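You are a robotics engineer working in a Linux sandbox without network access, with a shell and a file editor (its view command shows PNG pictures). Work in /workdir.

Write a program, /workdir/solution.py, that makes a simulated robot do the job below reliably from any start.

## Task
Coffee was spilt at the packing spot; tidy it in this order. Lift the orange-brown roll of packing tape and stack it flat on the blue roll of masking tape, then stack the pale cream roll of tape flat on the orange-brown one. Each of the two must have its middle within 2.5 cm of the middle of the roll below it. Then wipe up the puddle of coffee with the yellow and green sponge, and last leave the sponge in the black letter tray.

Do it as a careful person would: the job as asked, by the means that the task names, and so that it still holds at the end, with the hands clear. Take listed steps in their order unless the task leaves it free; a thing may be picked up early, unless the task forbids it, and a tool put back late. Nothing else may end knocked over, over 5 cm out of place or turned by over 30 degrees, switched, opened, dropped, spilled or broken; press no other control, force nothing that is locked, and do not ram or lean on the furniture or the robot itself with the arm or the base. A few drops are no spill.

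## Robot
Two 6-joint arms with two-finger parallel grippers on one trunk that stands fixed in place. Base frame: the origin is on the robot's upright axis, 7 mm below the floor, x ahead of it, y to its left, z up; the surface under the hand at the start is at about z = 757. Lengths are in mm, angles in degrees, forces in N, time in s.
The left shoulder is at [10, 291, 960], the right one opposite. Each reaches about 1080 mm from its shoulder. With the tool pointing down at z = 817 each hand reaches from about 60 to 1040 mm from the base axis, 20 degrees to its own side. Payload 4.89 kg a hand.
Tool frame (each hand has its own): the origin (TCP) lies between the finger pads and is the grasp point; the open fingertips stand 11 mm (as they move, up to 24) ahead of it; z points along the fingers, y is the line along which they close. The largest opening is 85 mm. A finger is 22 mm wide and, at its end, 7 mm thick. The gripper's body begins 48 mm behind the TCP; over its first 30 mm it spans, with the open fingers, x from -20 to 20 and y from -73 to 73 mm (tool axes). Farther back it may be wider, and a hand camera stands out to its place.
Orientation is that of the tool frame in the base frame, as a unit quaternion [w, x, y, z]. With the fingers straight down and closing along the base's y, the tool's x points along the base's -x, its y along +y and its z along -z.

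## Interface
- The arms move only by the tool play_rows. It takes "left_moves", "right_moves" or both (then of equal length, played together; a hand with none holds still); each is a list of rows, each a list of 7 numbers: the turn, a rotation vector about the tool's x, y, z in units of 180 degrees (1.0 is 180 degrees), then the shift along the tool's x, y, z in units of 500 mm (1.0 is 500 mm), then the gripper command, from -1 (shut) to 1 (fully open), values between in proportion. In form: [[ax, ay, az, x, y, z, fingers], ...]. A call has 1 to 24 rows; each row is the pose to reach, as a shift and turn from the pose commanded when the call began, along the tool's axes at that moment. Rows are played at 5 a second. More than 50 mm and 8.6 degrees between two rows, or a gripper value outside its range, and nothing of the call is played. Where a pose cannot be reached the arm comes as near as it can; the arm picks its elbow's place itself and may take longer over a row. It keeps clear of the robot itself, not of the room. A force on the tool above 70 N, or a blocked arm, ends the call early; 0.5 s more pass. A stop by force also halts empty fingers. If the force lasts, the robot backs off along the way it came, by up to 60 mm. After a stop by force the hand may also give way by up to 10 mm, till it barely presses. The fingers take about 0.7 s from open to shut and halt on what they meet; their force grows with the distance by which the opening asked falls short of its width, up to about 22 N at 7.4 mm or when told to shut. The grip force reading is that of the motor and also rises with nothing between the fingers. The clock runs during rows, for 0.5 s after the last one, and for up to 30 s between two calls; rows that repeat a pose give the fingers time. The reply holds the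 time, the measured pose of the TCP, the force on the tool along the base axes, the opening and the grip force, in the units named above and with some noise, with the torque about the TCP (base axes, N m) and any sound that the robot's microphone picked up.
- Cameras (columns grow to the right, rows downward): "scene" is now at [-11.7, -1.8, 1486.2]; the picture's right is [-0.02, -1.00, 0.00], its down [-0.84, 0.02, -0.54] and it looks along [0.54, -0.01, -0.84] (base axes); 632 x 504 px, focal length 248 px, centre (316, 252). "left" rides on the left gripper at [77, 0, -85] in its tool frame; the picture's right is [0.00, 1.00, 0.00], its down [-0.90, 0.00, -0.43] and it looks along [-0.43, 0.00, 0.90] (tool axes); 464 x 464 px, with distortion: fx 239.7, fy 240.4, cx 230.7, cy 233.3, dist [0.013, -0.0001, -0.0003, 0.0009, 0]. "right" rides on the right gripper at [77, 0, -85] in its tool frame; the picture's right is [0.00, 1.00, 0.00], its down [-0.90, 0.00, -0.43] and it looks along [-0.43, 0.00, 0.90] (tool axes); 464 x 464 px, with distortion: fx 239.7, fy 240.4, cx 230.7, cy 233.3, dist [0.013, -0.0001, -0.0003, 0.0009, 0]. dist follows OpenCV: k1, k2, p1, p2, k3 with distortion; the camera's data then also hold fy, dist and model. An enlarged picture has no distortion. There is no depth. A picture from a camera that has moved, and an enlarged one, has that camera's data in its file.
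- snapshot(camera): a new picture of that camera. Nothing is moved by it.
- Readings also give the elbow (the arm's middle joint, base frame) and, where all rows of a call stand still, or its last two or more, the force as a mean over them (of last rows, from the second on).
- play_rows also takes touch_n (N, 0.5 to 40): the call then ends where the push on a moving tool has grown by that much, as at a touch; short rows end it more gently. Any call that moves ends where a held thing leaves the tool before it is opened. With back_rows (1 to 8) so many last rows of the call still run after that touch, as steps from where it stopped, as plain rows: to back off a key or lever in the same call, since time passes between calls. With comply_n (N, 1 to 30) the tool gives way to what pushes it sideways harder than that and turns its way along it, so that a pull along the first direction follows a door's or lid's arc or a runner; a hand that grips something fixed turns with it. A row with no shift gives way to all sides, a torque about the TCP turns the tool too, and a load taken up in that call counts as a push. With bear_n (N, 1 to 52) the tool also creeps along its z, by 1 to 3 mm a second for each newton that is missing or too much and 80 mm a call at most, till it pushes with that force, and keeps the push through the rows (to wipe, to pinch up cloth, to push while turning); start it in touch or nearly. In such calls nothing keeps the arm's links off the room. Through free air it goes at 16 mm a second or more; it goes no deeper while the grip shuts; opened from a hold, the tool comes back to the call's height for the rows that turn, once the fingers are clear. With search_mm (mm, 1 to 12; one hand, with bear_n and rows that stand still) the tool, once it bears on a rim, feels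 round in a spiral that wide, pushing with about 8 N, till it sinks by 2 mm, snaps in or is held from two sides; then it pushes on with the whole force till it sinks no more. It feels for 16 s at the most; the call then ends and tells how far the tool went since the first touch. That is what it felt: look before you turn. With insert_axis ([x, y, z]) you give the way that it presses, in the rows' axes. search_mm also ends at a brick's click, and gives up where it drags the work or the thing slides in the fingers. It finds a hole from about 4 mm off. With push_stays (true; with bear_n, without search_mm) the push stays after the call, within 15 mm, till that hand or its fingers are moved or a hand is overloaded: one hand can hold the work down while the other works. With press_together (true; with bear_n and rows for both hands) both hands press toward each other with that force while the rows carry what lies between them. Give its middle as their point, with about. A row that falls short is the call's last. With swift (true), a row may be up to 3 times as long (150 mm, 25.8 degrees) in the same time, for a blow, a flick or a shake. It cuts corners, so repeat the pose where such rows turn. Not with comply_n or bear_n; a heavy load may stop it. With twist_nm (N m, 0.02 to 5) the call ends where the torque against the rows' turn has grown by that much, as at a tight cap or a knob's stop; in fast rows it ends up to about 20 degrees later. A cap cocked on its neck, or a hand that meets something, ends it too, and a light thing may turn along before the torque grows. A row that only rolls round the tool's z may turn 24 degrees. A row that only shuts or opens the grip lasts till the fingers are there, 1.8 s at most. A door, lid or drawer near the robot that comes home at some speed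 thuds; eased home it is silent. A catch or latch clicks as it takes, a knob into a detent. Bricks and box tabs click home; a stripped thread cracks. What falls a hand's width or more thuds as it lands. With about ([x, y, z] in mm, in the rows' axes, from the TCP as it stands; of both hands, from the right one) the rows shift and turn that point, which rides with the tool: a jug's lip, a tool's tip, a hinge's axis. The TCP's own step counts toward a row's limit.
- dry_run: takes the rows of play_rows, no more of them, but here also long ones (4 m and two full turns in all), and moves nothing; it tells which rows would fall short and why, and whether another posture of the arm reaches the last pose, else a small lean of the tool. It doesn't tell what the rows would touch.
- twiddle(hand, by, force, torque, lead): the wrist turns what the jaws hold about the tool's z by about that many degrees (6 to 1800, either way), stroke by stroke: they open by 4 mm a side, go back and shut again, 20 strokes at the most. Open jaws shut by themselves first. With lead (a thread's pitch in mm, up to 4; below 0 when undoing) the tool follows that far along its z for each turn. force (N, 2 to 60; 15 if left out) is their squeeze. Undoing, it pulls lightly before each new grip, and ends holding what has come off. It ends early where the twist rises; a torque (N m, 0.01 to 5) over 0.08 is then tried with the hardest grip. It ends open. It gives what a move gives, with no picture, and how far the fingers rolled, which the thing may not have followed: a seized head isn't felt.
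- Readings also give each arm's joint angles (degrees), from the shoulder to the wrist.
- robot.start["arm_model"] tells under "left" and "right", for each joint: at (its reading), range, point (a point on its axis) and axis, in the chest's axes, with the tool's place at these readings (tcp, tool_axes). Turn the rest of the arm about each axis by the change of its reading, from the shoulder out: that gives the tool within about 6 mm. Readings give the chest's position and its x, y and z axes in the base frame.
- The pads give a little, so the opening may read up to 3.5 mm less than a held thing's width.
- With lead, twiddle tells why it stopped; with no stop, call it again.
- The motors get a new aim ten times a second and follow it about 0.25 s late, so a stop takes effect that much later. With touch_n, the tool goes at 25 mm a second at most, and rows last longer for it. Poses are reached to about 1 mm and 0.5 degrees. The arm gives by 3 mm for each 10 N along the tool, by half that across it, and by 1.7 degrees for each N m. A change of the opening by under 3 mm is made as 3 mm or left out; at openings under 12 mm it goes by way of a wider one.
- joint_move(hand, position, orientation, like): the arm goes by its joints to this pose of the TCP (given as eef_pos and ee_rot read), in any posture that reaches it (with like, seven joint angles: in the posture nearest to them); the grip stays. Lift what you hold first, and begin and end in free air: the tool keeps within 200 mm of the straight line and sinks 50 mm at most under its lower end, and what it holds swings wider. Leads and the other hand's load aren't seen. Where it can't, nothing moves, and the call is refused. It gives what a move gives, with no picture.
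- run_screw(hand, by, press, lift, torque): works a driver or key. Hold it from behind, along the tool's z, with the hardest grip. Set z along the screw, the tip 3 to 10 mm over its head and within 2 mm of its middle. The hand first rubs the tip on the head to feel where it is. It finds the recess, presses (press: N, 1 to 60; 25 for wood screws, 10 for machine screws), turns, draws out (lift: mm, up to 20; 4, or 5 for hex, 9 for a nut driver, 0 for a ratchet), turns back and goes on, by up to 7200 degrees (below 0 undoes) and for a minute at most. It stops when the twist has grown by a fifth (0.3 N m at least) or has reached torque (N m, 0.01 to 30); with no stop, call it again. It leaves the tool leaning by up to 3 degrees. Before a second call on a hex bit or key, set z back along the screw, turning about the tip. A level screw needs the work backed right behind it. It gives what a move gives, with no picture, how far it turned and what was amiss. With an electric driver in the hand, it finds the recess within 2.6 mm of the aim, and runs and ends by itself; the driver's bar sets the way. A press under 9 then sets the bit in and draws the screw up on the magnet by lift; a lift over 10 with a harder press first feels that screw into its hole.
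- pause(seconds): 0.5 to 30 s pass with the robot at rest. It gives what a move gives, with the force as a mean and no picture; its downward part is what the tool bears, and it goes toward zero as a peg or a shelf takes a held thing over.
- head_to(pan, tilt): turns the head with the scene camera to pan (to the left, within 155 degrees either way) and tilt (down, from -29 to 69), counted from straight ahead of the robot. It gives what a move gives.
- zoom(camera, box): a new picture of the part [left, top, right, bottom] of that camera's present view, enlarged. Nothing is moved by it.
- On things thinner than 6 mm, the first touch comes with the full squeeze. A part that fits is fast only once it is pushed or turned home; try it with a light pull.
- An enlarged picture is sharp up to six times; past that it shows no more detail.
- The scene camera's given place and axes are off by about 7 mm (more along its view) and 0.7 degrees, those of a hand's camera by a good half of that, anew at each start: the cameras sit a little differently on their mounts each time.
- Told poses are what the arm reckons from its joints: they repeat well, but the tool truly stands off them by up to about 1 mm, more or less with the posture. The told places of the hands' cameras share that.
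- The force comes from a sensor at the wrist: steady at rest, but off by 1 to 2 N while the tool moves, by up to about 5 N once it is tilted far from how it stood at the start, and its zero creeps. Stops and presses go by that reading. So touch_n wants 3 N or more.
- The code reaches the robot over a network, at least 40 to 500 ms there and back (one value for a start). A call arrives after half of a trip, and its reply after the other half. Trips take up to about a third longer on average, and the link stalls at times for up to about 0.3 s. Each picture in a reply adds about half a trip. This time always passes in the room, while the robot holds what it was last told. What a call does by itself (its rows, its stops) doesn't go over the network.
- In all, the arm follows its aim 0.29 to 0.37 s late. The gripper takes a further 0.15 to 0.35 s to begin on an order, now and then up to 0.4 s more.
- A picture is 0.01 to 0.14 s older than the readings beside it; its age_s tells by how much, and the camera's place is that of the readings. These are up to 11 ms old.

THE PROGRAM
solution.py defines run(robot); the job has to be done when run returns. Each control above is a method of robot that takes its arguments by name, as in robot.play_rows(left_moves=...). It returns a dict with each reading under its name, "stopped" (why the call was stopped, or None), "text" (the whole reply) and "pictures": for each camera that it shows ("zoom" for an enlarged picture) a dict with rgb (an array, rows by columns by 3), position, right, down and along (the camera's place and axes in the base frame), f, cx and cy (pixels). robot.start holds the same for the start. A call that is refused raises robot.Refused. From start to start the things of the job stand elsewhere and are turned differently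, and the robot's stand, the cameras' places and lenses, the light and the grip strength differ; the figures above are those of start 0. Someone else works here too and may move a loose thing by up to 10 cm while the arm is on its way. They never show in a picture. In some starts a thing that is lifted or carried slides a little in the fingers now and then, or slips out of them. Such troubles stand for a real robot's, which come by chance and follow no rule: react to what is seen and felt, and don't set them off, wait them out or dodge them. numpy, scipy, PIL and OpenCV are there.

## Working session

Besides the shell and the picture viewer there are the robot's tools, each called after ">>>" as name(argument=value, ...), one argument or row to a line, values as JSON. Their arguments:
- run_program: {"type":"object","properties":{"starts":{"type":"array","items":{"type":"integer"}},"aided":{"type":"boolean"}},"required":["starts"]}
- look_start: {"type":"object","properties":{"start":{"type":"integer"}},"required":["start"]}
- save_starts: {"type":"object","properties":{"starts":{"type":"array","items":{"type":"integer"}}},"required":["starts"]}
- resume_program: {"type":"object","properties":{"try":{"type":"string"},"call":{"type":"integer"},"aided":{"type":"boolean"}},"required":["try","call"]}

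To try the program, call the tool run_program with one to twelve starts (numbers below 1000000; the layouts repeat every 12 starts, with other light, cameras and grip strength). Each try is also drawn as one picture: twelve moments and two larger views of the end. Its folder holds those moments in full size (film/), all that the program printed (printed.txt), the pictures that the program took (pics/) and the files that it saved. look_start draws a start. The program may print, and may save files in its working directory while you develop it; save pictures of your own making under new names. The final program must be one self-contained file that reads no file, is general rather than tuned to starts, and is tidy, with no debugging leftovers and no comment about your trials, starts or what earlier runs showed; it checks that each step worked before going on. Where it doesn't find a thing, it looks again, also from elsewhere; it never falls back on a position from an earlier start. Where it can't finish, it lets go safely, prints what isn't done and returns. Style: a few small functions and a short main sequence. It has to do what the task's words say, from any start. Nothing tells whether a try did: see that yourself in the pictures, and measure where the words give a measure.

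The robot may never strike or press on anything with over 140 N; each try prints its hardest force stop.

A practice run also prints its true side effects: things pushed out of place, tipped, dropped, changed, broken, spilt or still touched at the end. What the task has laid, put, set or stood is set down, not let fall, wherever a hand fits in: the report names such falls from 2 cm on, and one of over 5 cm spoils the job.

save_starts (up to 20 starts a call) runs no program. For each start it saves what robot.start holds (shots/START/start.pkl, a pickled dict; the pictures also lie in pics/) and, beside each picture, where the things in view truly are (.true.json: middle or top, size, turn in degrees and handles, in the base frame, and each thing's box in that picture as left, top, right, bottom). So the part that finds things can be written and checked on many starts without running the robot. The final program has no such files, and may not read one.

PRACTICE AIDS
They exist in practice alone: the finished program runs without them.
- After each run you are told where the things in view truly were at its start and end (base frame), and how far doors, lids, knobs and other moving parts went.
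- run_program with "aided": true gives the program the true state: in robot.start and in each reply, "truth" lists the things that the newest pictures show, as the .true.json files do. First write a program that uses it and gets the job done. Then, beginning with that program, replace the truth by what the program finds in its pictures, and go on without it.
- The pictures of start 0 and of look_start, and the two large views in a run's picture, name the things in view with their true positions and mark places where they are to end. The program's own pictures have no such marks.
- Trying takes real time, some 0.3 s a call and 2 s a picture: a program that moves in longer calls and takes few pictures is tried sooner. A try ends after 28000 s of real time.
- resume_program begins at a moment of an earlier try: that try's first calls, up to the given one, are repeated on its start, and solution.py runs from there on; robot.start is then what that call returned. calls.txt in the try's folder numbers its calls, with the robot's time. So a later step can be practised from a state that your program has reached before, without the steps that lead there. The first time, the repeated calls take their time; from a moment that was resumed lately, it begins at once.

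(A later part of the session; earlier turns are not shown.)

View /workdir/pics/m_right.png

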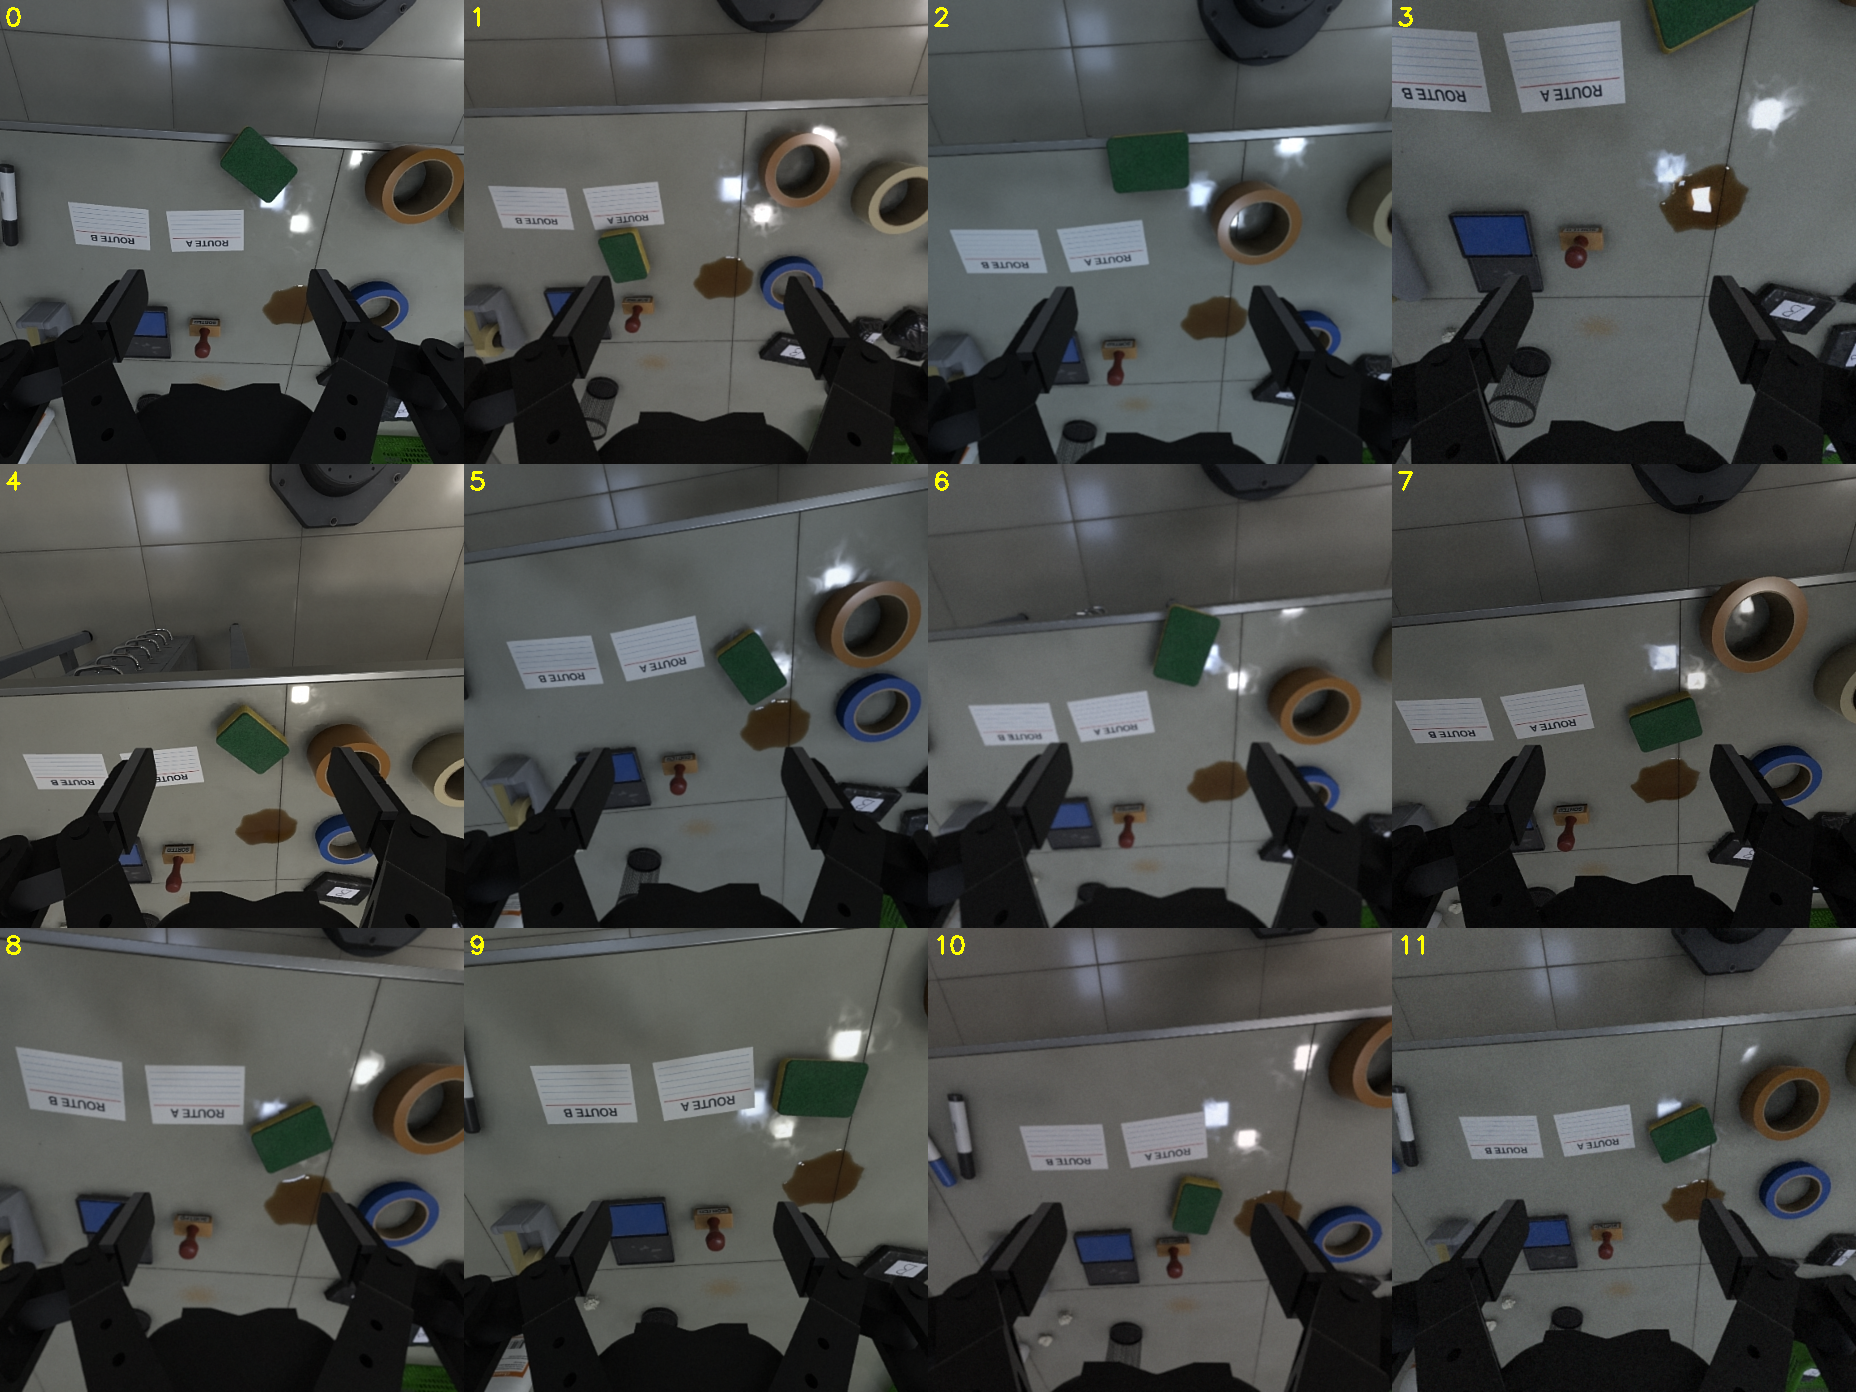

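```bash
cd /workdir; python3 -c "
import pickle, json, numpy as np
from scipy.spatial.transform import Rotation as Ro
for s in [0,12,1,13,2,14]:
    d=pickle.load(open(f'shots/{s}/start.pkl','rb'))
    print(s,[(t['name'][:6],t['centre']) for t in json.load(open(f'shots/{s}/pics/000_scene.true.json'))['things'][:5]])
for s in range(20):
    d=pickle.load(open(f'shots/{s}/start.pkl','rb'))
    p=d['pictures']['right']; q=d['right_ee_rot']; R=Ro.from_quat(q,scalar_first=True).as_matrix()
    print(s,(R.T@(p['position']-d['right_eef_pos'])).round(1),(R.T@p['along']).round(3),(R.T@p['right']).round(3), d['pictures']['scene']['rgb'].shape)
"
cat > solution.py <<'EOF'
import pickle
import numpy as np
from scipy.spatial.transform import Rotation as Rot

LOG=[]
def down(yaw):
    return Rot.from_euler('z', yaw, degrees=True) * Rot.from_quat([0, 1, 0, 0])

class Arm:
    def __init__(s, robot, side):
        s.robot, s.side, s.grip = robot, side, 1.0
        s.note(robot.start)
    def note(s, r):
        s.pos = np.array(r[s.side+'_eef_pos'], float)
        w,x,y,z = r[s.side+'_ee_rot']
        s.rot = Rot.from_quat([x,y,z,w]); s.width = r[s.side+'_width']; s.force=np.array(r[s.side+'_wrist_force'])
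        s.last=r
        return r
    def play(s, rows, **kw):
        r = s.note(s.robot.play_rows(**{s.side+'_moves': rows}, **kw))
        print(s.side, r['time_s'], s.pos, 'w', s.width, 'F', s.force, 'T', r[s.side+'_wrist_torque'], 'g', r[s.side+'_grip_force'], r['stopped'], list(r['pictures']))
        return r
    def move(s, pos, rot=None, step=40, **kw):
        rot = s.rot if rot is None else rot
        while True:
            d = s.rot.inv().apply(np.array(pos, float)-s.pos); t=(s.rot.inv()*rot).as_rotvec(degrees=True)
            n = int(max(1, np.ceil(np.linalg.norm(d)/step), np.ceil(np.linalg.norm(t)/8)))
            rows=[[*(t*k/n/180), *(d*k/n/500), s.grip] for k in range(1,min(n,24)+1)]
            r=s.play([[float(v) for v in r] for r in rows], **kw)
            if n<=24 or r['stopped']: return r
    def fingers(s, w):
        s.grip = w/42.5-1
        return s.play([[0,0,0,0,0,0,s.grip]]*3)

def run(robot):
    R, L = Arm(robot,'right'), Arm(robot,'left')
    def snap(cam, tag):
        r=robot.snapshot(camera=cam); LOG.append((tag,r)); pickle.dump(LOG,open('log.pkl','wb')); return r
    T=robot.start['truth']
    print(T)
    if isinstance(T,dict): T=T.get('things', T)
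    rolls=[t for t in T if t['name']=='roll of packing tape']
    rolls.sort(key=lambda t:t['centre'][1])
    blue=[t for t in T if t['name']=='masking tape'][0]
    sp=[t for t in T if t['name']=='sponge'][0]
    tray=[t for t in T if t['name']=='docket tray'][0]
    z0=blue['foot_top_z'][0]
    r=L.move([420,560,1080],down(0)); print(r['text'])
    R.move([420,-560,1080],down(0))
    r=robot.head_to(pan=0,tilt=48); print(r['text'], list(r['pictures']))
    r=snap('scene','s0'); print(r['text'], r.keys())
    r=robot.zoom(camera='scene',box=[186,148,446,356]); LOG.append(('zoom',r)); print(r['text'],{k:(v if k!='rgb' else v.shape) for k,v in r['pictures']['zoom'].items()})
    R.move([720,-150,z0+330],down(0)); snap('right','over')
    top=z0+25
    for t in rolls[:1]+rolls[-1:]:
        c=np.array(t['centre'])
        g=np.array([c[0],c[1]-45,z0+48-14])
        R.grip=50/42.5-1
        R.move(g+[0,0,150],down(0)); snap('right','hover')
        R.move(g+[0,0,50],down(0)); snap('right','pre')
        R.move(g,down(0),touch_n=6); snap('right','at')
        r=R.fingers(0); print(r['text'])
        R.move([g[0],g[1],top+34+20],down(0)); snap('right','held')
        print(robot.pause(seconds=0.6)['text'])
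        b=np.array(blue['centre'])
        R.move([b[0]-60,b[1]-45,top+34+20],down(0)); snap('right','near')
        R.move([b[0],b[1]-45,top+34+20],down(0)); snap('right','above')
        r=R.move([b[0],b[1]-45,top+34-10],down(0),touch_n=4,step=3); print(r['text'])
        R.fingers(45)
        R.move(R.pos+[0,0,110],down(0)); snap('right','placed')
    c=np.array(sp['centre']); k=np.array(sp['corners'])[:,:2]
    e=max([k[1]-k[0],k[2]-k[1]],key=np.linalg.norm); yaw=(np.degrees(np.arctan2(e[1],e[0]))+45)%180-45
    R.grip=1
    R.move([780,-275,z0+230],down(0)); snap('right','puddle0')
    R.move([780,-275,z0+200],down(90)); snap('right','puddle90')
    R.move([c[0],c[1],z0+180],down(yaw)); snap('right','sp_hover')
    R.move([c[0],c[1],z0+70],down(yaw)); snap('right','sp_pre')
    R.move([c[0],c[1],z0+28],down(yaw),touch_n=5)
    R.fingers(55); snap('right','sp55')
    R.fingers(48); snap('right','sp48')
    R.move(R.pos+[0,0,30],down(yaw)); snap('right','sp_held')
    R.move([780,-290,z0+58],down(90)); snap('right','sp_over')
    r=R.move([780,-290,z0+15],down(90),touch_n=4,step=3); print(r['text'])
    snap('right','touch')
    r=R.move(R.pos+[0,-60,0],down(90),bear_n=6,step=10); print(r['text'])
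    R.move([780,-275,z0+200],down(90)); snap('right','after1')
    r=robot.zoom(camera='scene',box=[300,180,420,276]); LOG.append(('zoom',r))
    R.move([600,-400,z0+100],down(90))
    r=robot.zoom(camera='scene',box=[300,180,420,276]); LOG.append(('zoom',r))
    snap('right','end')
EOF
```

```text
0 [('roll o', [540.0, -151.0, 781.0]), ('maskin', [785.0, -135.0, 770.0]), ('roll o', [576.0, -8.0, 781.0]), ('sponge', [514.0, -372.0, 774.0]), ('docket', [637.0, 267.0, 790.0])]
12 [('roll o', [540.0, -152.0, 782.0]), ('maskin', [785.0, -135.0, 770.0]), ('roll o', [576.0, -8.0, 782.0]), ('sponge', [514.0, -373.0, 774.0]), ('docket', [638.0, 267.0, 790.0])]
1 [('roll o', [599.0, -113.0, 766.0]), ('maskin', [821.0, -79.0, 754.0]), ('roll o', [643.0, 48.0, 766.0]), ('sponge', [755.0, -393.0, 758.0]), ('docket', [625.0, 332.0, 774.0])]
13 [('roll o', [599.0, -113.0, 773.0]), ('maskin', [821.0, -79.0, 761.0]), ('roll o', [643.0, 48.0, 773.0]), ('sponge', [755.0, -393.0, 765.0]), ('docket', [625.0, 332.0, 781.0])]
2 [('roll o', [542.0, -242.0, 773.0]), ('maskin', [774.0, -109.0, 761.0]), ('roll o', [518.0, -53.0, 773.0]), ('sponge', [463.0, -380.0, 765.0]), ('docket', [533.0, 266.0, 781.0])]
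14 [('roll o', [542.0, -242.0, 764.0]), ('maskin', [774.0, -109.0, 753.0]), ('roll o', [518.0, -53.0, 764.0]), ('sponge', [463.0, -380.0, 756.0]), ('docket', [533.0, 266.0, 773.0])]
0 [ 75.9   0.2 -84.9] [-0.43   0.     0.903] [ 0.  1. -0.] (504, 632, 3)
1 [ 76.3   0.  -85.2] [-0.432  0.001  0.902] [ 0.001  1.    -0.001] (504, 632, 3)
2 [ 76.    0.4 -85. ] [-0.431  0.001  0.902] [ 0.001  1.    -0.001] (504, 632, 3)
3 [ 76.1   0.2 -85.2] [-0.43   0.002  0.903] [ 0.001  1.    -0.002] (504, 632, 3)
4 [ 75.9   0.  -84.9] [-0.43  -0.     0.903] [-0.001  1.     0.   ] (504, 632, 3)
5 [ 76.3   0.2 -84.8] [-0.43  -0.001  0.903] [-0.001  1.     0.   ] (504, 632, 3)
6 [ 76.2  -0.2 -84.9] [-0.431  0.     0.902] [-0.  1. -0.] (504, 632, 3)
7 [ 76.    0.1 -85.1] [-0.431  0.     0.902] [-0.  1. -0.] (504, 632, 3)
8 [ 79.3   0.2 -83.4] [-0.429  0.001  0.903] [ 0.  1. -0.] (504, 632, 3)
9 [ 75.7   0.  -84.7] [-0.431 -0.     0.902] [-0.001  1.    -0.   ] (504, 632, 3)
10 [ 76.2  -0.1 -85. ] [-0.431  0.001  0.902] [0.001 1.    0.   ] (504, 632, 3)
11 [ 75.8   0.3 -85.3] [-0.432  0.002  0.902] [ 0.002  1.    -0.001] (504, 632, 3)
12 [ 76.1  -0.3 -84.9] [-0.43   0.     0.903] [-0.  1. -0.] (504, 632, 3)
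13 [ 76.    0.1 -84.9] [-0.43   0.001  0.903] [ 0.002  1.    -0.001] (504, 632, 3)
14 [ 76.1   0.  -84.8] [-0.431  0.     0.902] [0.003 1.    0.001] (504, 632, 3)
15 [ 75.9   0.3 -85. ] [-0.43   0.002  0.903] [ 0.     1.    -0.002] (504, 632, 3)
16 [ 75.9   0.3 -85.1] [-0.43   0.     0.903] [ 0.  1. -0.] (504, 632, 3)
17 [ 76.1   0.1 -84.9] [-0.432 -0.     0.902] [0. 1. 0.] (504, 632, 3)
18 [ 75.9   0.1 -84.8] [-0.43  -0.     0.903] [0. 1. 0.] (504, 632, 3)
19 [ 76.2   0.1 -84.7] [-0.43   0.001  0.903] [0.002 1.    0.   ] (504, 632, 3)
```

>>> run_program(
  starts=[0],
  aided=true,
)

```text
start 0: the program ran to its end; ended at 87 s after 69 calls; force stops 0; side effects: sponge is still touched; picture: runs/002_start0/film.png
truly, at the start (base frame, mm): roll of packing tape middle [540.0, -151.0, 781.0], turned -101.0 degrees; masking tape middle [785.0, -135.0, 770.0], turned 45.0 degrees; roll of packing tape middle [576.0, -8.0, 781.0], turned 69.0 degrees; sponge middle [514.0, -372.0, 774.0]; docket tray middle [637.0, 267.0, 790.0], turned -3.0 degrees; docket middle [626.0, -453.0, 757.0], turned -89.0 degrees; docket middle [618.0, -613.0, 757.0], turned -96.0 degrees; rubber stamp middle [836.0, -464.0, 795.0], turned -93.0 degrees; 10 by 8 by 4 cm soft parcel middle [889.0, 191.0, 775.0], turned -57.0 degrees; 13 by 6 by 4 cm bundled parcel middle [823.0, 347.0, 779.0], turned -65.0 degrees; marker pen middle [580.0, -761.0, 766.0], turned -18.0 degrees; 9 by 9 by 4 cm bundled parcel middle [933.0, 107.0, 783.0], turned -16.0 degrees
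truly, at the end (base frame, mm): roll of packing tape middle [828.0, -91.0, 800.0], turned -87.0 degrees; masking tape middle [787.0, -134.0, 770.0], turned 46.0 degrees; roll of packing tape middle [648.0, -25.0, 781.0], turned 70.0 degrees; sponge middle [599.0, -400.0, 841.0]; docket tray middle [637.0, 267.0, 790.0], turned -3.0 degrees; docket middle [626.0, -453.0, 757.0], turned -89.0 degrees; docket middle [618.0, -613.0, 757.0], turned -96.0 degrees; rubber stamp middle [836.0, -464.0, 795.0], turned -93.0 degrees; marker pen middle [580.0, -761.0, 766.0], turned -18.0 degrees; top drawer middle [654.0, -635.0, 545.0], slid to 0.0 (shut 0.0, open 315.0); tape dispenser middle [850.0, -765.0, 793.0], turned -3.0 degrees
truly, parts that move: top drawer slides from 0 (shut) to 315 (open) mm: 0 at the start, 0 to 0 on the way, 0 at the end; second drawer slides from 0 (shut) to 315 (open) mm: 0 at the start, 0 to 0 on the way, 0 at the end
.7 None []
right 73.7 [ 513.6 -372.6  815.3] w 49.6 F [-0.6  0.3 -0.3] T [-0.05, -0.1, -0.02] g 4.9 None []
right 76.3 [ 779.8 -287.7  813.9] w 49.6 F [-0.8  0.   0.2] T [-0.01, -0.13, 0.0] g 4.9 None []
right 79.5 [ 780.  -290.2  787.7] w 49.9 F [-0.2  0.4  2.4] T [-0.05, 0.02, 0.0] g 6.5 stopped in row 12 (right hand): the force on the tool changed by as much as was asked; the commanded pose now lies on the row's line, as far along as the tool got []
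time_s: 79.5
left_eef_pos: [419.9, 559.8, 1080.2]
left_ee_rot: [0.0, 0.0, 1.0, 0.0]
left_wrist_force: [-0.3, -0.1, -0.4]
left_wrist_torque: [0.0, -0.04, -0.01]
left_width: 85.1
left_grip_force: 0.1
left_joint angles: [-41.5, -17.4, 0.0, 113.8, 96.3, 90.0, -41.5]
left_elbow: [-31.0, 329.9, 1364.9]
right_eef_pos: [780.0, -290.2, 787.7]
right_ee_rot: [0.0, 0.708, -0.706, 0.001]
right_wrist_force: [-0.2, 0.4, 2.4]
right_wrist_torque: [-0.05, 0.02, 0.0]
right_width: 49.9
right_grip_force: 6.5
right_joint angles: [-0.3, 45.2, 0.0, 80.7, 126.0, 90.1, -90.5]
right_elbow: [361.9, -415.0, 1260.0]
right joints allow a turn about the tool's z of: [260.0, -80.0]
chest position: [0.2, -0.1, 960.0]
chest axes: [[1.0, 0.0, 0.0], [0.0, 1.0, 0.0], [0.0, 0.0, 1.0]]
head pan, tilt: [0.0, 48.0]
stopped in row 12 (right hand): the force on the tool changed by as much as was asked; the commanded pose now lies on the row's line, as far along as the tool got
right 82.0 [ 780.3 -348.3  785.3] w 50.6 F [-0.1  2.8  5.2] T [-0.02, -0.02, -0.01] g 6.6 None []
time_s: 82.0
left_eef_pos: [419.8, 559.9, 1080.2]
left_ee_rot: [0.0, 0.0, 1.0, 0.0]
left_wrist_force: [-0.4, -0.2, -0.7]
left_wrist_torque: [0.01, -0.04, 0.0]
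left_width: 85.1
left_grip_force: 0.0
left_joint angles: [-41.5, -17.4, 0.0, 113.8, 96.3, 90.0, -41.5]
left_elbow: [-31.0, 329.9, 1364.9]
right_eef_pos: [780.3, -348.3, 785.3]
right_ee_rot: [0.003, -0.705, 0.709, -0.001]
right_wrist_force: [-0.1, 2.8, 5.2]
right_wrist_torque: [-0.02, -0.02, -0.01]
right_width: 50.6
right_grip_force: 6.6
right_joint angles: [-5.0, 44.5, 0.0, 82.7, 127.4, 89.8, -94.8]
right_elbow: [357.1, -439.0, 1263.0]
right joints allow a turn about the tool's z of: [270.0, -80.0]
chest position: [0.1, -0.0, 960.0]
chest axes: [[1.0, 0.0, 0.0001], [0.0, 1.0, -0.0001], [-0.0001, 0.0001, 1.0]]
head pan, tilt: [0.0, 48.0]
right 83.8 [ 779.7 -276.1  954.7] w 49.6 F [-0.3 -0.3  0.1] T [0.04, -0.05, -0.01] g 4.9 None []
right 86.5 [ 599.6 -400.   857.9] w 49.6 F [ 0.4 -0.6 -0.5] T [0.07, 0.07, -0.01] g 4.9 None []
```

View /workdir/runs/002_start0/film.png

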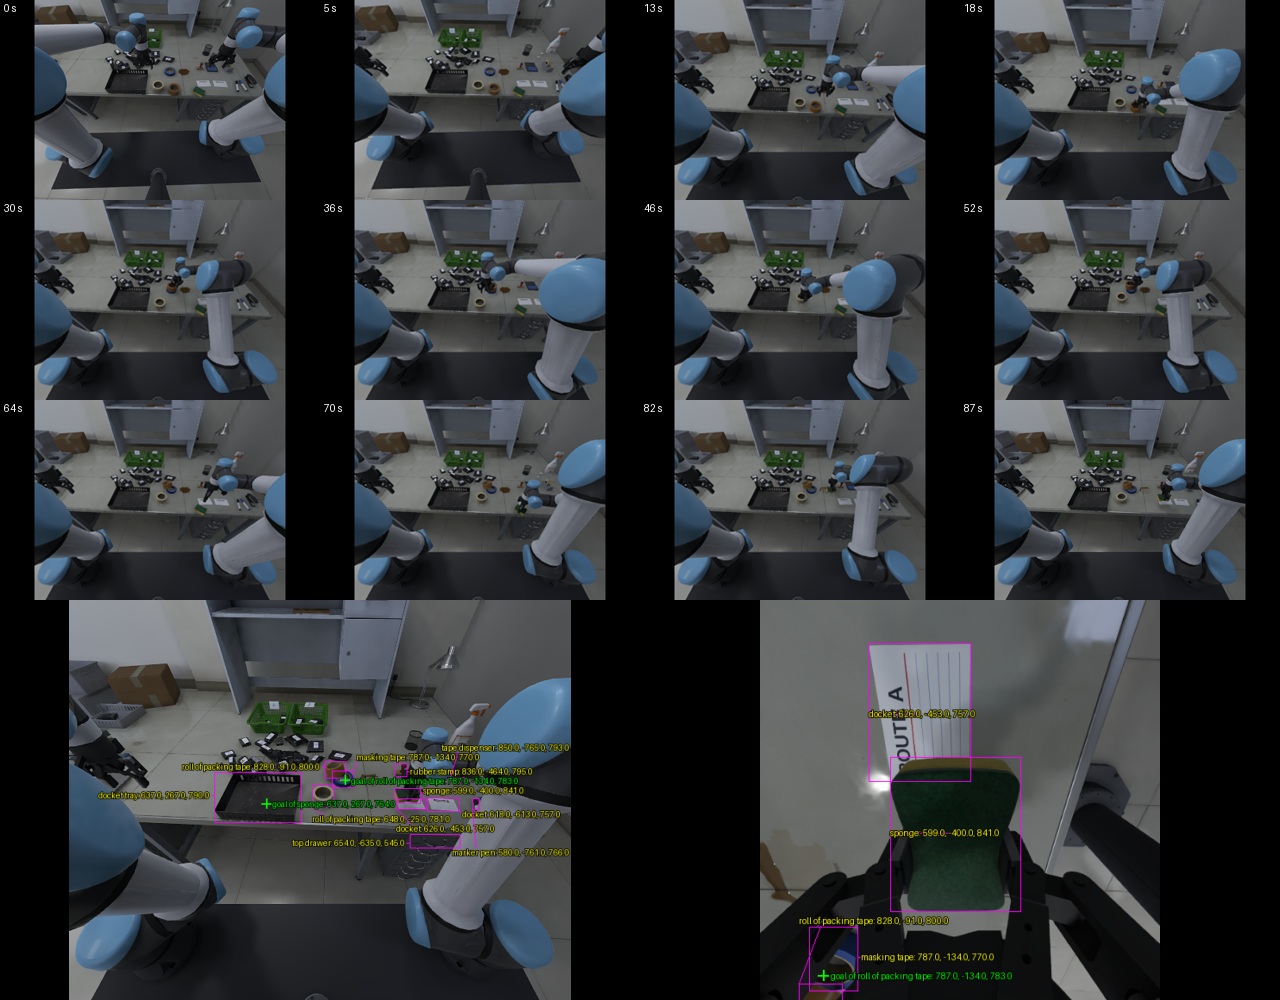

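```bash
cd /workdir/runs/002_start0; ls . film pics | head -120 | tr '\n' ' '; grep -E '^(right|left) [0-9]' printed.txt | cut -c1-170; grep -n -i -E "zoom|enlarg|dict_keys" printed.txt | cut -c1-900
```

```text
.: calls.txt film film.png log.pkl pics printed.txt solution.py  film: 00_0s.png 01_5s.png 02_13s.png 03_18s.png 04_30s.png 05_36s.png 06_46s.png 07_52s.png 08_64s.png 09_70s.png 10_82s.png 11_87s.png  pics: 000_left.json 000_left.png 000_right.json 000_right.png 000_scene.json 000_scene.png 005_scene.json 005_scene.png 006_zoom.json 006_zoom.png 008_right.json 008_right.png 011_right.json 011_right.png 013_right.json 013_right.png 015_right.json 015_right.png 019_right.json 019_right.png 023_right.json 023_right.png 025_right.json 025_right.png 030_right.json 030_right.png 033_right.json 033_right.png 035_right.json 035_right.png 038_right.json 038_right.png 041_right.json 041_right.png 045_right.json 045_right.png 047_right.json 047_right.png 052_right.json 052_right.png 055_right.json 055_right.png 057_right.json 057_right.png 060_right.json 060_right.png 062_right.json 062_right.png 066_right.json 066_right.png 068_right.json 068_right.png 070_right.json 070_right.png 073_right.json 073_right.png 075_right.json 075_right.png 079_right.json 079_right.png 080_zoom.json 080_zoom.png 082_zoom.json 082_zoom.png 083_right.json 083_right.png left 3.5 [ 419.6  559.7 1080.4] w 85.1 F [-0.1 -0.1  0.2] T [0.02, 0.0, -0.02] g 0.0 None []
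right 5.4 [ 419.7 -560.2 1080.1] w 85.1 F [-0.2  0.6 -0.3] T [-0.1, -0.01, -0.02] g 0.0 None []
right 10.7 [ 720.2 -149.5 1084.8] w 85.1 F [-0.1 -0.1  0.6] T [-0.01, -0.03, 0.0] g 0.0 None []
right 13.0 [ 540.3 -195.5  940.4] w 49.9 F [-0.7 -0.5  0. ] T [0.08, -0.09, 0.0] g 0.1 None []
right 14.9 [ 539.1 -196.   840.9] w 49.9 F [-0.5  0.   0. ] T [-0.01, -0.09, 0.02] g 0.0 None []
right 18.0 [ 540.5 -195.9  791.3] w 49.9 F [ 0.3  0.5 -0.5] T [-0.09, 0.04, 0.0] g 0.1 None []
right 20.7 [ 540.4 -196.   791.3] w 15.7 F [ 0.2  0.5 -0.2] T [-0.14, 0.06, 0.03] g 22.2 None []
right 21.9 [ 539.9 -196.3  835.9] w 15.7 F [ 0.2  0.  -1.2] T [-0.08, 0.03, -0.02] g 21.3 None []
right 25.4 [ 725.  -179.1  836.2] w 15.7 F [-0.6  0.5 -1.1] T [-0.15, -0.09, -0.02] g 21.3 None []
right 27.0 [ 785.5 -180.4  836.3] w 15.7 F [-0.7 -0.1 -2.3] T [-0.08, -0.09, -0.01] g 21.6 None []
right 29.9 [ 785.  -179.8  816.4] w 15.7 F [-0.6  0.6  0. ] T [0.05, 0.04, 0.04] g 21.6 stopped in row 10 (right hand): the force on the tool changed by as much as was as
right 32.0 [ 785.1 -179.7  816.4] w 45.1 F [-0.2  0.7  0.2] T [-0.1, -0.03, 0.0] g 0.2 None []
right 33.4 [ 785.2 -179.8  926.8] w 45.1 F [ 0.5  0.2 -1.3] T [-0.03, 0.06, -0.02] g 0.0 None []
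right 35.9 [575.7 -52.5 941.7] w 50.6 F [-0.3  0.   0.5] T [0.01, -0.04, -0.02] g 0.0 None []
right 37.9 [576.8 -52.3 840.4] w 50.6 F [-0.3 -0.3  0.2] T [0.04, -0.05, 0.01] g 0.1 None []
right 40.9 [576.3 -53.2 791.5] w 50.6 F [-0.6 -0.4  0.5] T [0.05, -0.08, 0.01] g 0.1 None []
right 43.2 [576.2 -53.2 791.5] w 0.0 F [-0.3 -0.2  0.6] T [0.01, -0.05, 0.01] g 18.0 None []
right 44.5 [576.  -53.  835.3] w 0.0 F [-0.4 -0.1 -1.6] T [0.01, -0.06, -0.03] g 17.8 None []
right 48.0 [ 724.3 -180.2  836.7] w 0.0 F [ 0.3  0.  -0.5] T [-0.02, 0.04, -0.02] g 17.3 None []
right 49.5 [ 785.1 -180.1  836.3] w 0.0 F [-0.5 -0.2 -0.2] T [0.0, -0.04, -0.02] g 17.8 None []
right 52.4 [ 785.9 -180.   816. ] w 0.0 F [ 0.4 -0.1 -0.5] T [-0.01, 0.04, 0.0] g 18.0 stopped in row 10 (right hand): the force on the tool changed by as much as was ask
right 54.5 [ 785.3 -180.1  816.5] w 45.1 F [-0.7 -0.5  0.1] T [0.09, -0.12, -0.01] g 0.1 None []
right 55.9 [ 785.1 -179.4  926. ] w 45.1 F [-0.7  0.2 -0.3] T [-0.05, -0.1, -0.03] g 0.0 None []
right 57.7 [ 779.9 -275.4  986.7] w 85.1 F [-0.2  0.3  0.2] T [-0.06, -0.03, -0.01] g 0.1 None []
right 61.1 [ 780.8 -275.4  957.2] w 85.1 F [ 0.2 -0.5  0.4] T [0.06, 0.03, 0.01] g 0.0 None []
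right 63.8 [ 513.6 -371.6  936.8] w 85.1 F [0.6 0.1 0.3] T [-0.01, 0.07, 0.0] g 0.1 None []
right 65.5 [ 513.7 -371.8  827.1] w 85.1 F [-0.3  0.3  0. ] T [-0.05, -0.06, 0.01] g 0.0 None []
right 68.3 [ 513.9 -371.8  785.3] w 85.1 F [0.  0.7 0.2] T [-0.09, -0.01, 0.01] g 0.0 None []
right 70.3 [ 513.7 -371.7  785.9] w 57.3 F [-0.6  0.1  2.2] T [-0.03, -0.11, 0.0] g 4.0 None []
right 72.4 [ 513.9 -371.7  786.2] w 50.6 F [-0.4  0.2  3.7] T [-0.04, -0.07, 0.0] g 6.7 None []
right 73.7 [ 513.6 -372.6  815.3] w 49.6 F [-0.6  0.3 -0.3] T [-0.05, -0.1, -0.02] g 4.9 None []
right 76.3 [ 779.8 -287.7  813.9] w 49.6 F [-0.8  0.   0.2] T [-0.01, -0.13, 0.0] g 4.9 None []
right 79.5 [ 780.  -290.2  787.7] w 49.9 F [-0.2  0.4  2.4] T [-0.05, 0.02, 0.0] g 6.5 stopped in row 12 (right hand): the force on the tool changed by as much as was ask
right 82.0 [ 780.3 -348.3  785.3] w 50.6 F [-0.1  2.8  5.2] T [-0.02, -0.02, -0.01] g 6.6 None []
right 83.8 [ 779.7 -276.1  954.7] w 49.6 F [-0.3 -0.3  0.1] T [0.04, -0.05, -0.01] g 4.9 None []
right 86.5 [ 599.6 -400.   857.9] w 49.6 F [ 0.4 -0.6 -0.5] T [0.07, 0.07, -0.01] g 4.9 None []
45:taken dict_keys(['stopped', 'text', 'taken', 'truth', 'pictures'])
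```

```bash
cd /workdir; mkdir -p dev; cat > dev/mont.py <<'EOF'
import sys, cv2, numpy as np, glob, os
def mont(ims, labels, out, cols=5, size=360):
    t=[]
    for im,l in zip(ims,labels):
        s=size/max(im.shape[:2]); im=cv2.resize(im,None,fx=s,fy=s,interpolation=cv2.INTER_AREA)
        c=np.zeros((size,size,3),np.uint8); c[:im.shape[0],:im.shape[1]]=im[:size,:size]
        cv2.putText(c,l,(3,14),0,0.45,(0,255,255),1); t.append(c)
    while len(t)%cols: t.append(np.zeros_like(t[0]))
    cv2.imwrite(out,np.vstack([np.hstack(t[i:i+cols]) for i in range(0,len(t),cols)]))
if __name__=='__main__':
    d=sys.argv[1]; cols=int(sys.argv[2]); size=int(sys.argv[3]); ids=sys.argv[4:]
    fs=sorted(glob.glob(d+'/pics/*.png'))
    fs=[f for f in fs if (int(os.path.basename(f)[:3]) in map(int,ids) if ids else not os.path.basename(f).startswith('000'))]
    mont([cv2.imread(f) for f in fs],[os.path.basename(f)[:-4] for f in fs],'/workdir/pics/m.png',cols,size)
EOF
python3 dev/mont.py runs/002_start0 5 350 6 8 11 13 15 19 23 25 30 33 35 55 57 60 62 66 73 79 82 83; cat runs/002_start0/pics/006_zoom.json; python3 -c "
import cv2; print(cv2.imread('runs/002_start0/pics/006_zoom.png').shape)"; head -c 600 runs/002_start0/calls.txt
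```

```text
{"position": [-1.8, 0.0, 1498.7], "right": [-0.0002, -1.0, 0.0], "down": [-0.7437, 0.0002, -0.6685], "along": [0.6685, -0.0001, -0.7437], "f": 601.1, "cx": 316.0, "cy": 252.0, "age_s": 0.103}(504, 632, 3)
1 3.5 s play_rows
2 5.4 s play_rows
3 6.7 s head_to
4 6.9 s snapshot
5 7.2 s zoom
6 10.7 s play_rows
7 10.9 s snapshot
8 13.0 s play_rows
9 13.4 s snapshot
10 14.9 s play_rows
11 15.1 s snapshot
12 18.0 s play_rows
13 18.2 s snapshot
14 20.7 s play_rows
15 21.9 s play_rows
16 22.1 s snapshot
17 23.5 s pause
18 25.4 s play_rows
19 25.6 s snapshot
20 27.0 s play_rows
21 27.2 s snapshot
22 29.9 s play_rows
23 32.0 s play_rows
24 33.4 s play_rows
25 33.5 s snapshot
26 35.9 s play_rows
27 36.1 s snapshot
28 37.9 s play_rows
29 38.0 s snapshot
30 40.9 s play_rows
31 41.1 s snapshot
32 43.2 s play_ro
```

View /workdir/pics/m.png

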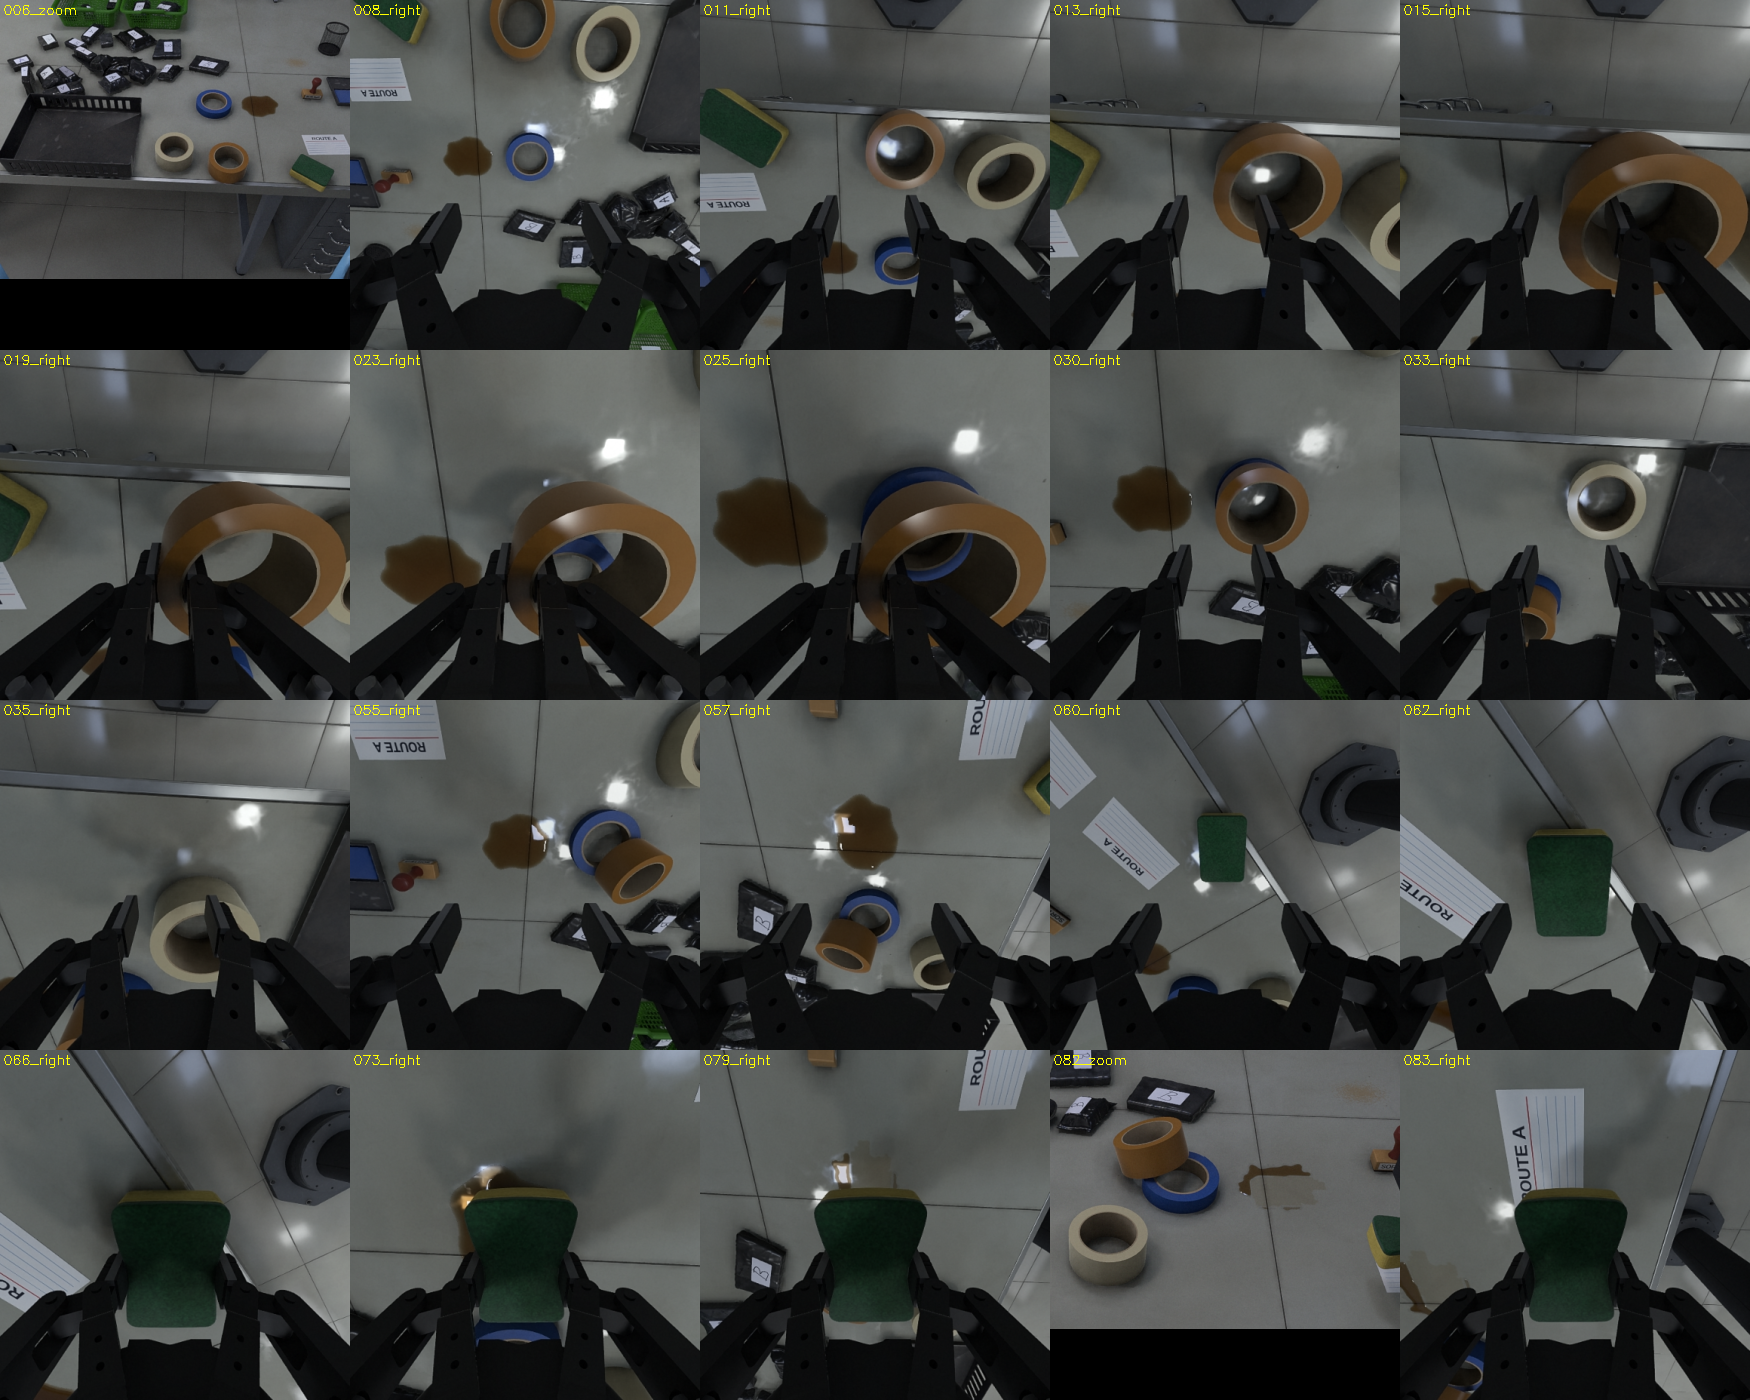

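```bash
cd /workdir; python3 dev/mont.py runs/002_start0 2 632 6 82; python3 -c "
import pickle
L=pickle.load(open('runs/002_start0/log.pkl','rb'))
for tag,r in L:
    T=r['truth']
    if isinstance(T,dict): T=T['things']
    print(tag,[(t['name'][:4],t['centre'],t.get('tilt')) for t in T if t['name'][:4] in('roll','mask','spon')])
print(L[1][1]['text'])
print(set(t['name'] for tag,r in L for t in r['truth']))
"
```

```text
s0 [('roll', [540.0, -151.0, 781.0], 0), ('mask', [785.0, -135.0, 770.0], 0), ('roll', [576.0, -8.0, 781.0], 0), ('spon', [514.0, -372.0, 774.0], None)]
zoom [('roll', [540.0, -151.0, 781.0], 0), ('mask', [785.0, -135.0, 770.0], 0), ('roll', [576.0, -8.0, 781.0], 0), ('spon', [514.0, -372.0, 774.0], None)]
over [('roll', [540.0, -151.0, 781.0], 0), ('mask', [785.0, -135.0, 770.0], 0), ('roll', [576.0, -8.0, 781.0], 0), ('spon', [514.0, -372.0, 774.0], None)]
hover [('roll', [540.0, -151.0, 781.0], 0), ('mask', [785.0, -135.0, 770.0], 0), ('roll', [576.0, -8.0, 781.0], 0), ('spon', [514.0, -372.0, 774.0], None)]
pre [('roll', [540.0, -151.0, 781.0], 0), ('mask', [785.0, -135.0, 770.0], 0), ('roll', [576.0, -8.0, 781.0], 0), ('spon', [514.0, -372.0, 774.0], None)]
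at [('roll', [540.0, -151.0, 781.0], 0), ('mask', [785.0, -135.0, 770.0], 0), ('roll', [576.0, -8.0, 781.0], 0), ('spon', [514.0, -372.0, 774.0], None)]
held [('roll', [539.0, -153.0, 825.0], 1), ('mask', [785.0, -135.0, 770.0], 0), ('roll', [576.0, -8.0, 781.0], 0), ('spon', [514.0, -372.0, 774.0], None)]
near [('roll', [725.0, -136.0, 826.0], 0), ('mask', [785.0, -135.0, 770.0], 0), ('roll', [576.0, -8.0, 781.0], 0), ('spon', [514.0, -372.0, 774.0], None)]
above [('roll', [785.0, -137.0, 825.0], 0), ('mask', [785.0, -135.0, 770.0], 0), ('roll', [576.0, -8.0, 781.0], 0), ('spon', [514.0, -372.0, 774.0], None)]
placed [('roll', [784.0, -136.0, 806.0], 0), ('mask', [785.0, -135.0, 770.0], 0), ('roll', [576.0, -8.0, 781.0], 0), ('spon', [514.0, -372.0, 774.0], None)]
hover [('roll', [784.0, -136.0, 806.0], 0), ('mask', [785.0, -135.0, 770.0], 0), ('roll', [576.0, -8.0, 781.0], 0), ('spon', [514.0, -372.0, 774.0], None)]
pre [('roll', [784.0, -136.0, 806.0], 0), ('mask', [785.0, -135.0, 770.0], 0), ('roll', [635.0, -22.0, 781.0], 0), ('spon', [514.0, -372.0, 774.0], None)]
at [('roll', [784.0, -136.0, 806.0], 0), ('mask', [785.0, -135.0, 770.0], 0), ('roll', [648.0, -25.0, 781.0], 0), ('spon', [514.0, -372.0, 774.0], None)]
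held [('roll', [784.0, -136.0, 806.0], 0), ('mask', [785.0, -135.0, 770.0], 0), ('roll', [648.0, -25.0, 781.0], 0), ('spon', [514.0, -372.0, 774.0], None)]
near [('roll', [784.0, -136.0, 806.0], 0), ('mask', [785.0, -135.0, 770.0], 0), ('roll', [648.0, -25.0, 781.0], 0), ('spon', [514.0, -372.0, 774.0], None)]
above [('roll', [813.0, -120.0, 806.0], 0), ('mask', [787.0, -134.0, 770.0], 0), ('roll', [648.0, -25.0, 781.0], 0), ('spon', [514.0, -372.0, 774.0], None)]
placed [('roll', [828.0, -91.0, 800.0], 24), ('mask', [787.0, -134.0, 770.0], 0), ('roll', [648.0, -25.0, 781.0], 0), ('spon', [514.0, -372.0, 774.0], None)]
puddle0 [('roll', [828.0, -91.0, 800.0], 24), ('mask', [787.0, -134.0, 770.0], 0), ('roll', [648.0, -25.0, 781.0], 0), ('spon', [514.0, -372.0, 774.0], None)]
puddle90 [('roll', [828.0, -91.0, 800.0], 24), ('mask', [787.0, -134.0, 770.0], 0), ('roll', [648.0, -25.0, 781.0], 0), ('spon', [514.0, -372.0, 774.0], None)]
sp_hover [('roll', [828.0, -91.0, 800.0], 24), ('mask', [787.0, -134.0, 770.0], 0), ('roll', [648.0, -25.0, 781.0], 0), ('spon', [514.0, -372.0, 774.0], None)]
sp_pre [('roll', [828.0, -91.0, 800.0], 24), ('mask', [787.0, -134.0, 770.0], 0), ('roll', [648.0, -25.0, 781.0], 0), ('spon', [514.0, -372.0, 774.0], None)]
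sp55 [('roll', [828.0, -91.0, 800.0], 24), ('mask', [787.0, -134.0, 770.0], 0), ('roll', [648.0, -25.0, 781.0], 0), ('spon', [513.0, -372.0, 773.0], None)]
sp48 [('roll', [828.0, -91.0, 800.0], 24), ('mask', [787.0, -134.0, 770.0], 0), ('roll', [648.0, -25.0, 781.0], 0), ('spon', [513.0, -372.0, 773.0], None)]
sp_held [('roll', [828.0, -91.0, 800.0], 24), ('mask', [787.0, -134.0, 770.0], 0), ('roll', [648.0, -25.0, 781.0], 0), ('spon', [513.0, -373.0, 799.0], None)]
sp_over [('roll', [828.0, -91.0, 800.0], 24), ('mask', [787.0, -134.0, 770.0], 0), ('roll', [648.0, -25.0, 781.0], 0), ('spon', [780.0, -288.0, 797.0], None)]
touch [('roll', [828.0, -91.0, 800.0], 24), ('mask', [787.0, -134.0, 770.0], 0), ('roll', [648.0, -25.0, 781.0], 0), ('spon', [780.0, -290.0, 773.0], None)]
after1 [('roll', [828.0, -91.0, 800.0], 24), ('mask', [787.0, -134.0, 770.0], 0), ('roll', [648.0, -25.0, 781.0], 0), ('spon', [780.0, -276.0, 938.0], None)]
zoom [('roll', [828.0, -91.0, 800.0], 24), ('mask', [787.0, -134.0, 770.0], 0), ('roll', [648.0, -25.0, 781.0], 0), ('spon', [780.0, -276.0, 938.0], None)]
zoom [('roll', [828.0, -91.0, 800.0], 24), ('mask', [787.0, -134.0, 770.0], 0), ('roll', [648.0, -25.0, 781.0], 0), ('spon', [600.0, -401.0, 841.0], None)]
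end [('roll', [828.0, -91.0, 800.0], 24), ('mask', [787.0, -134.0, 770.0], 0), ('roll', [648.0, -25.0, 781.0], 0), ('spon', [600.0, -401.0, 841.0], None)]
2.42 times; it has an f, cx and cy of its own
{'top drawer', 'docket', '15 by 10 by 3 cm soft parcel', 'roll of packing tape', 'ink pad', 'rubber stamp', 'marker pen', '13 by 8 by 2 cm boxed parcel', '10 by 8 by 4 cm soft parcel', 'sponge', 'docket tray', '10 by 6 by 3 cm soft parcel', '13 by 11 by 2 cm boxed parcel', 'tape dispenser', 'masking tape', '9 by 9 by 4 cm bundled parcel'}
```

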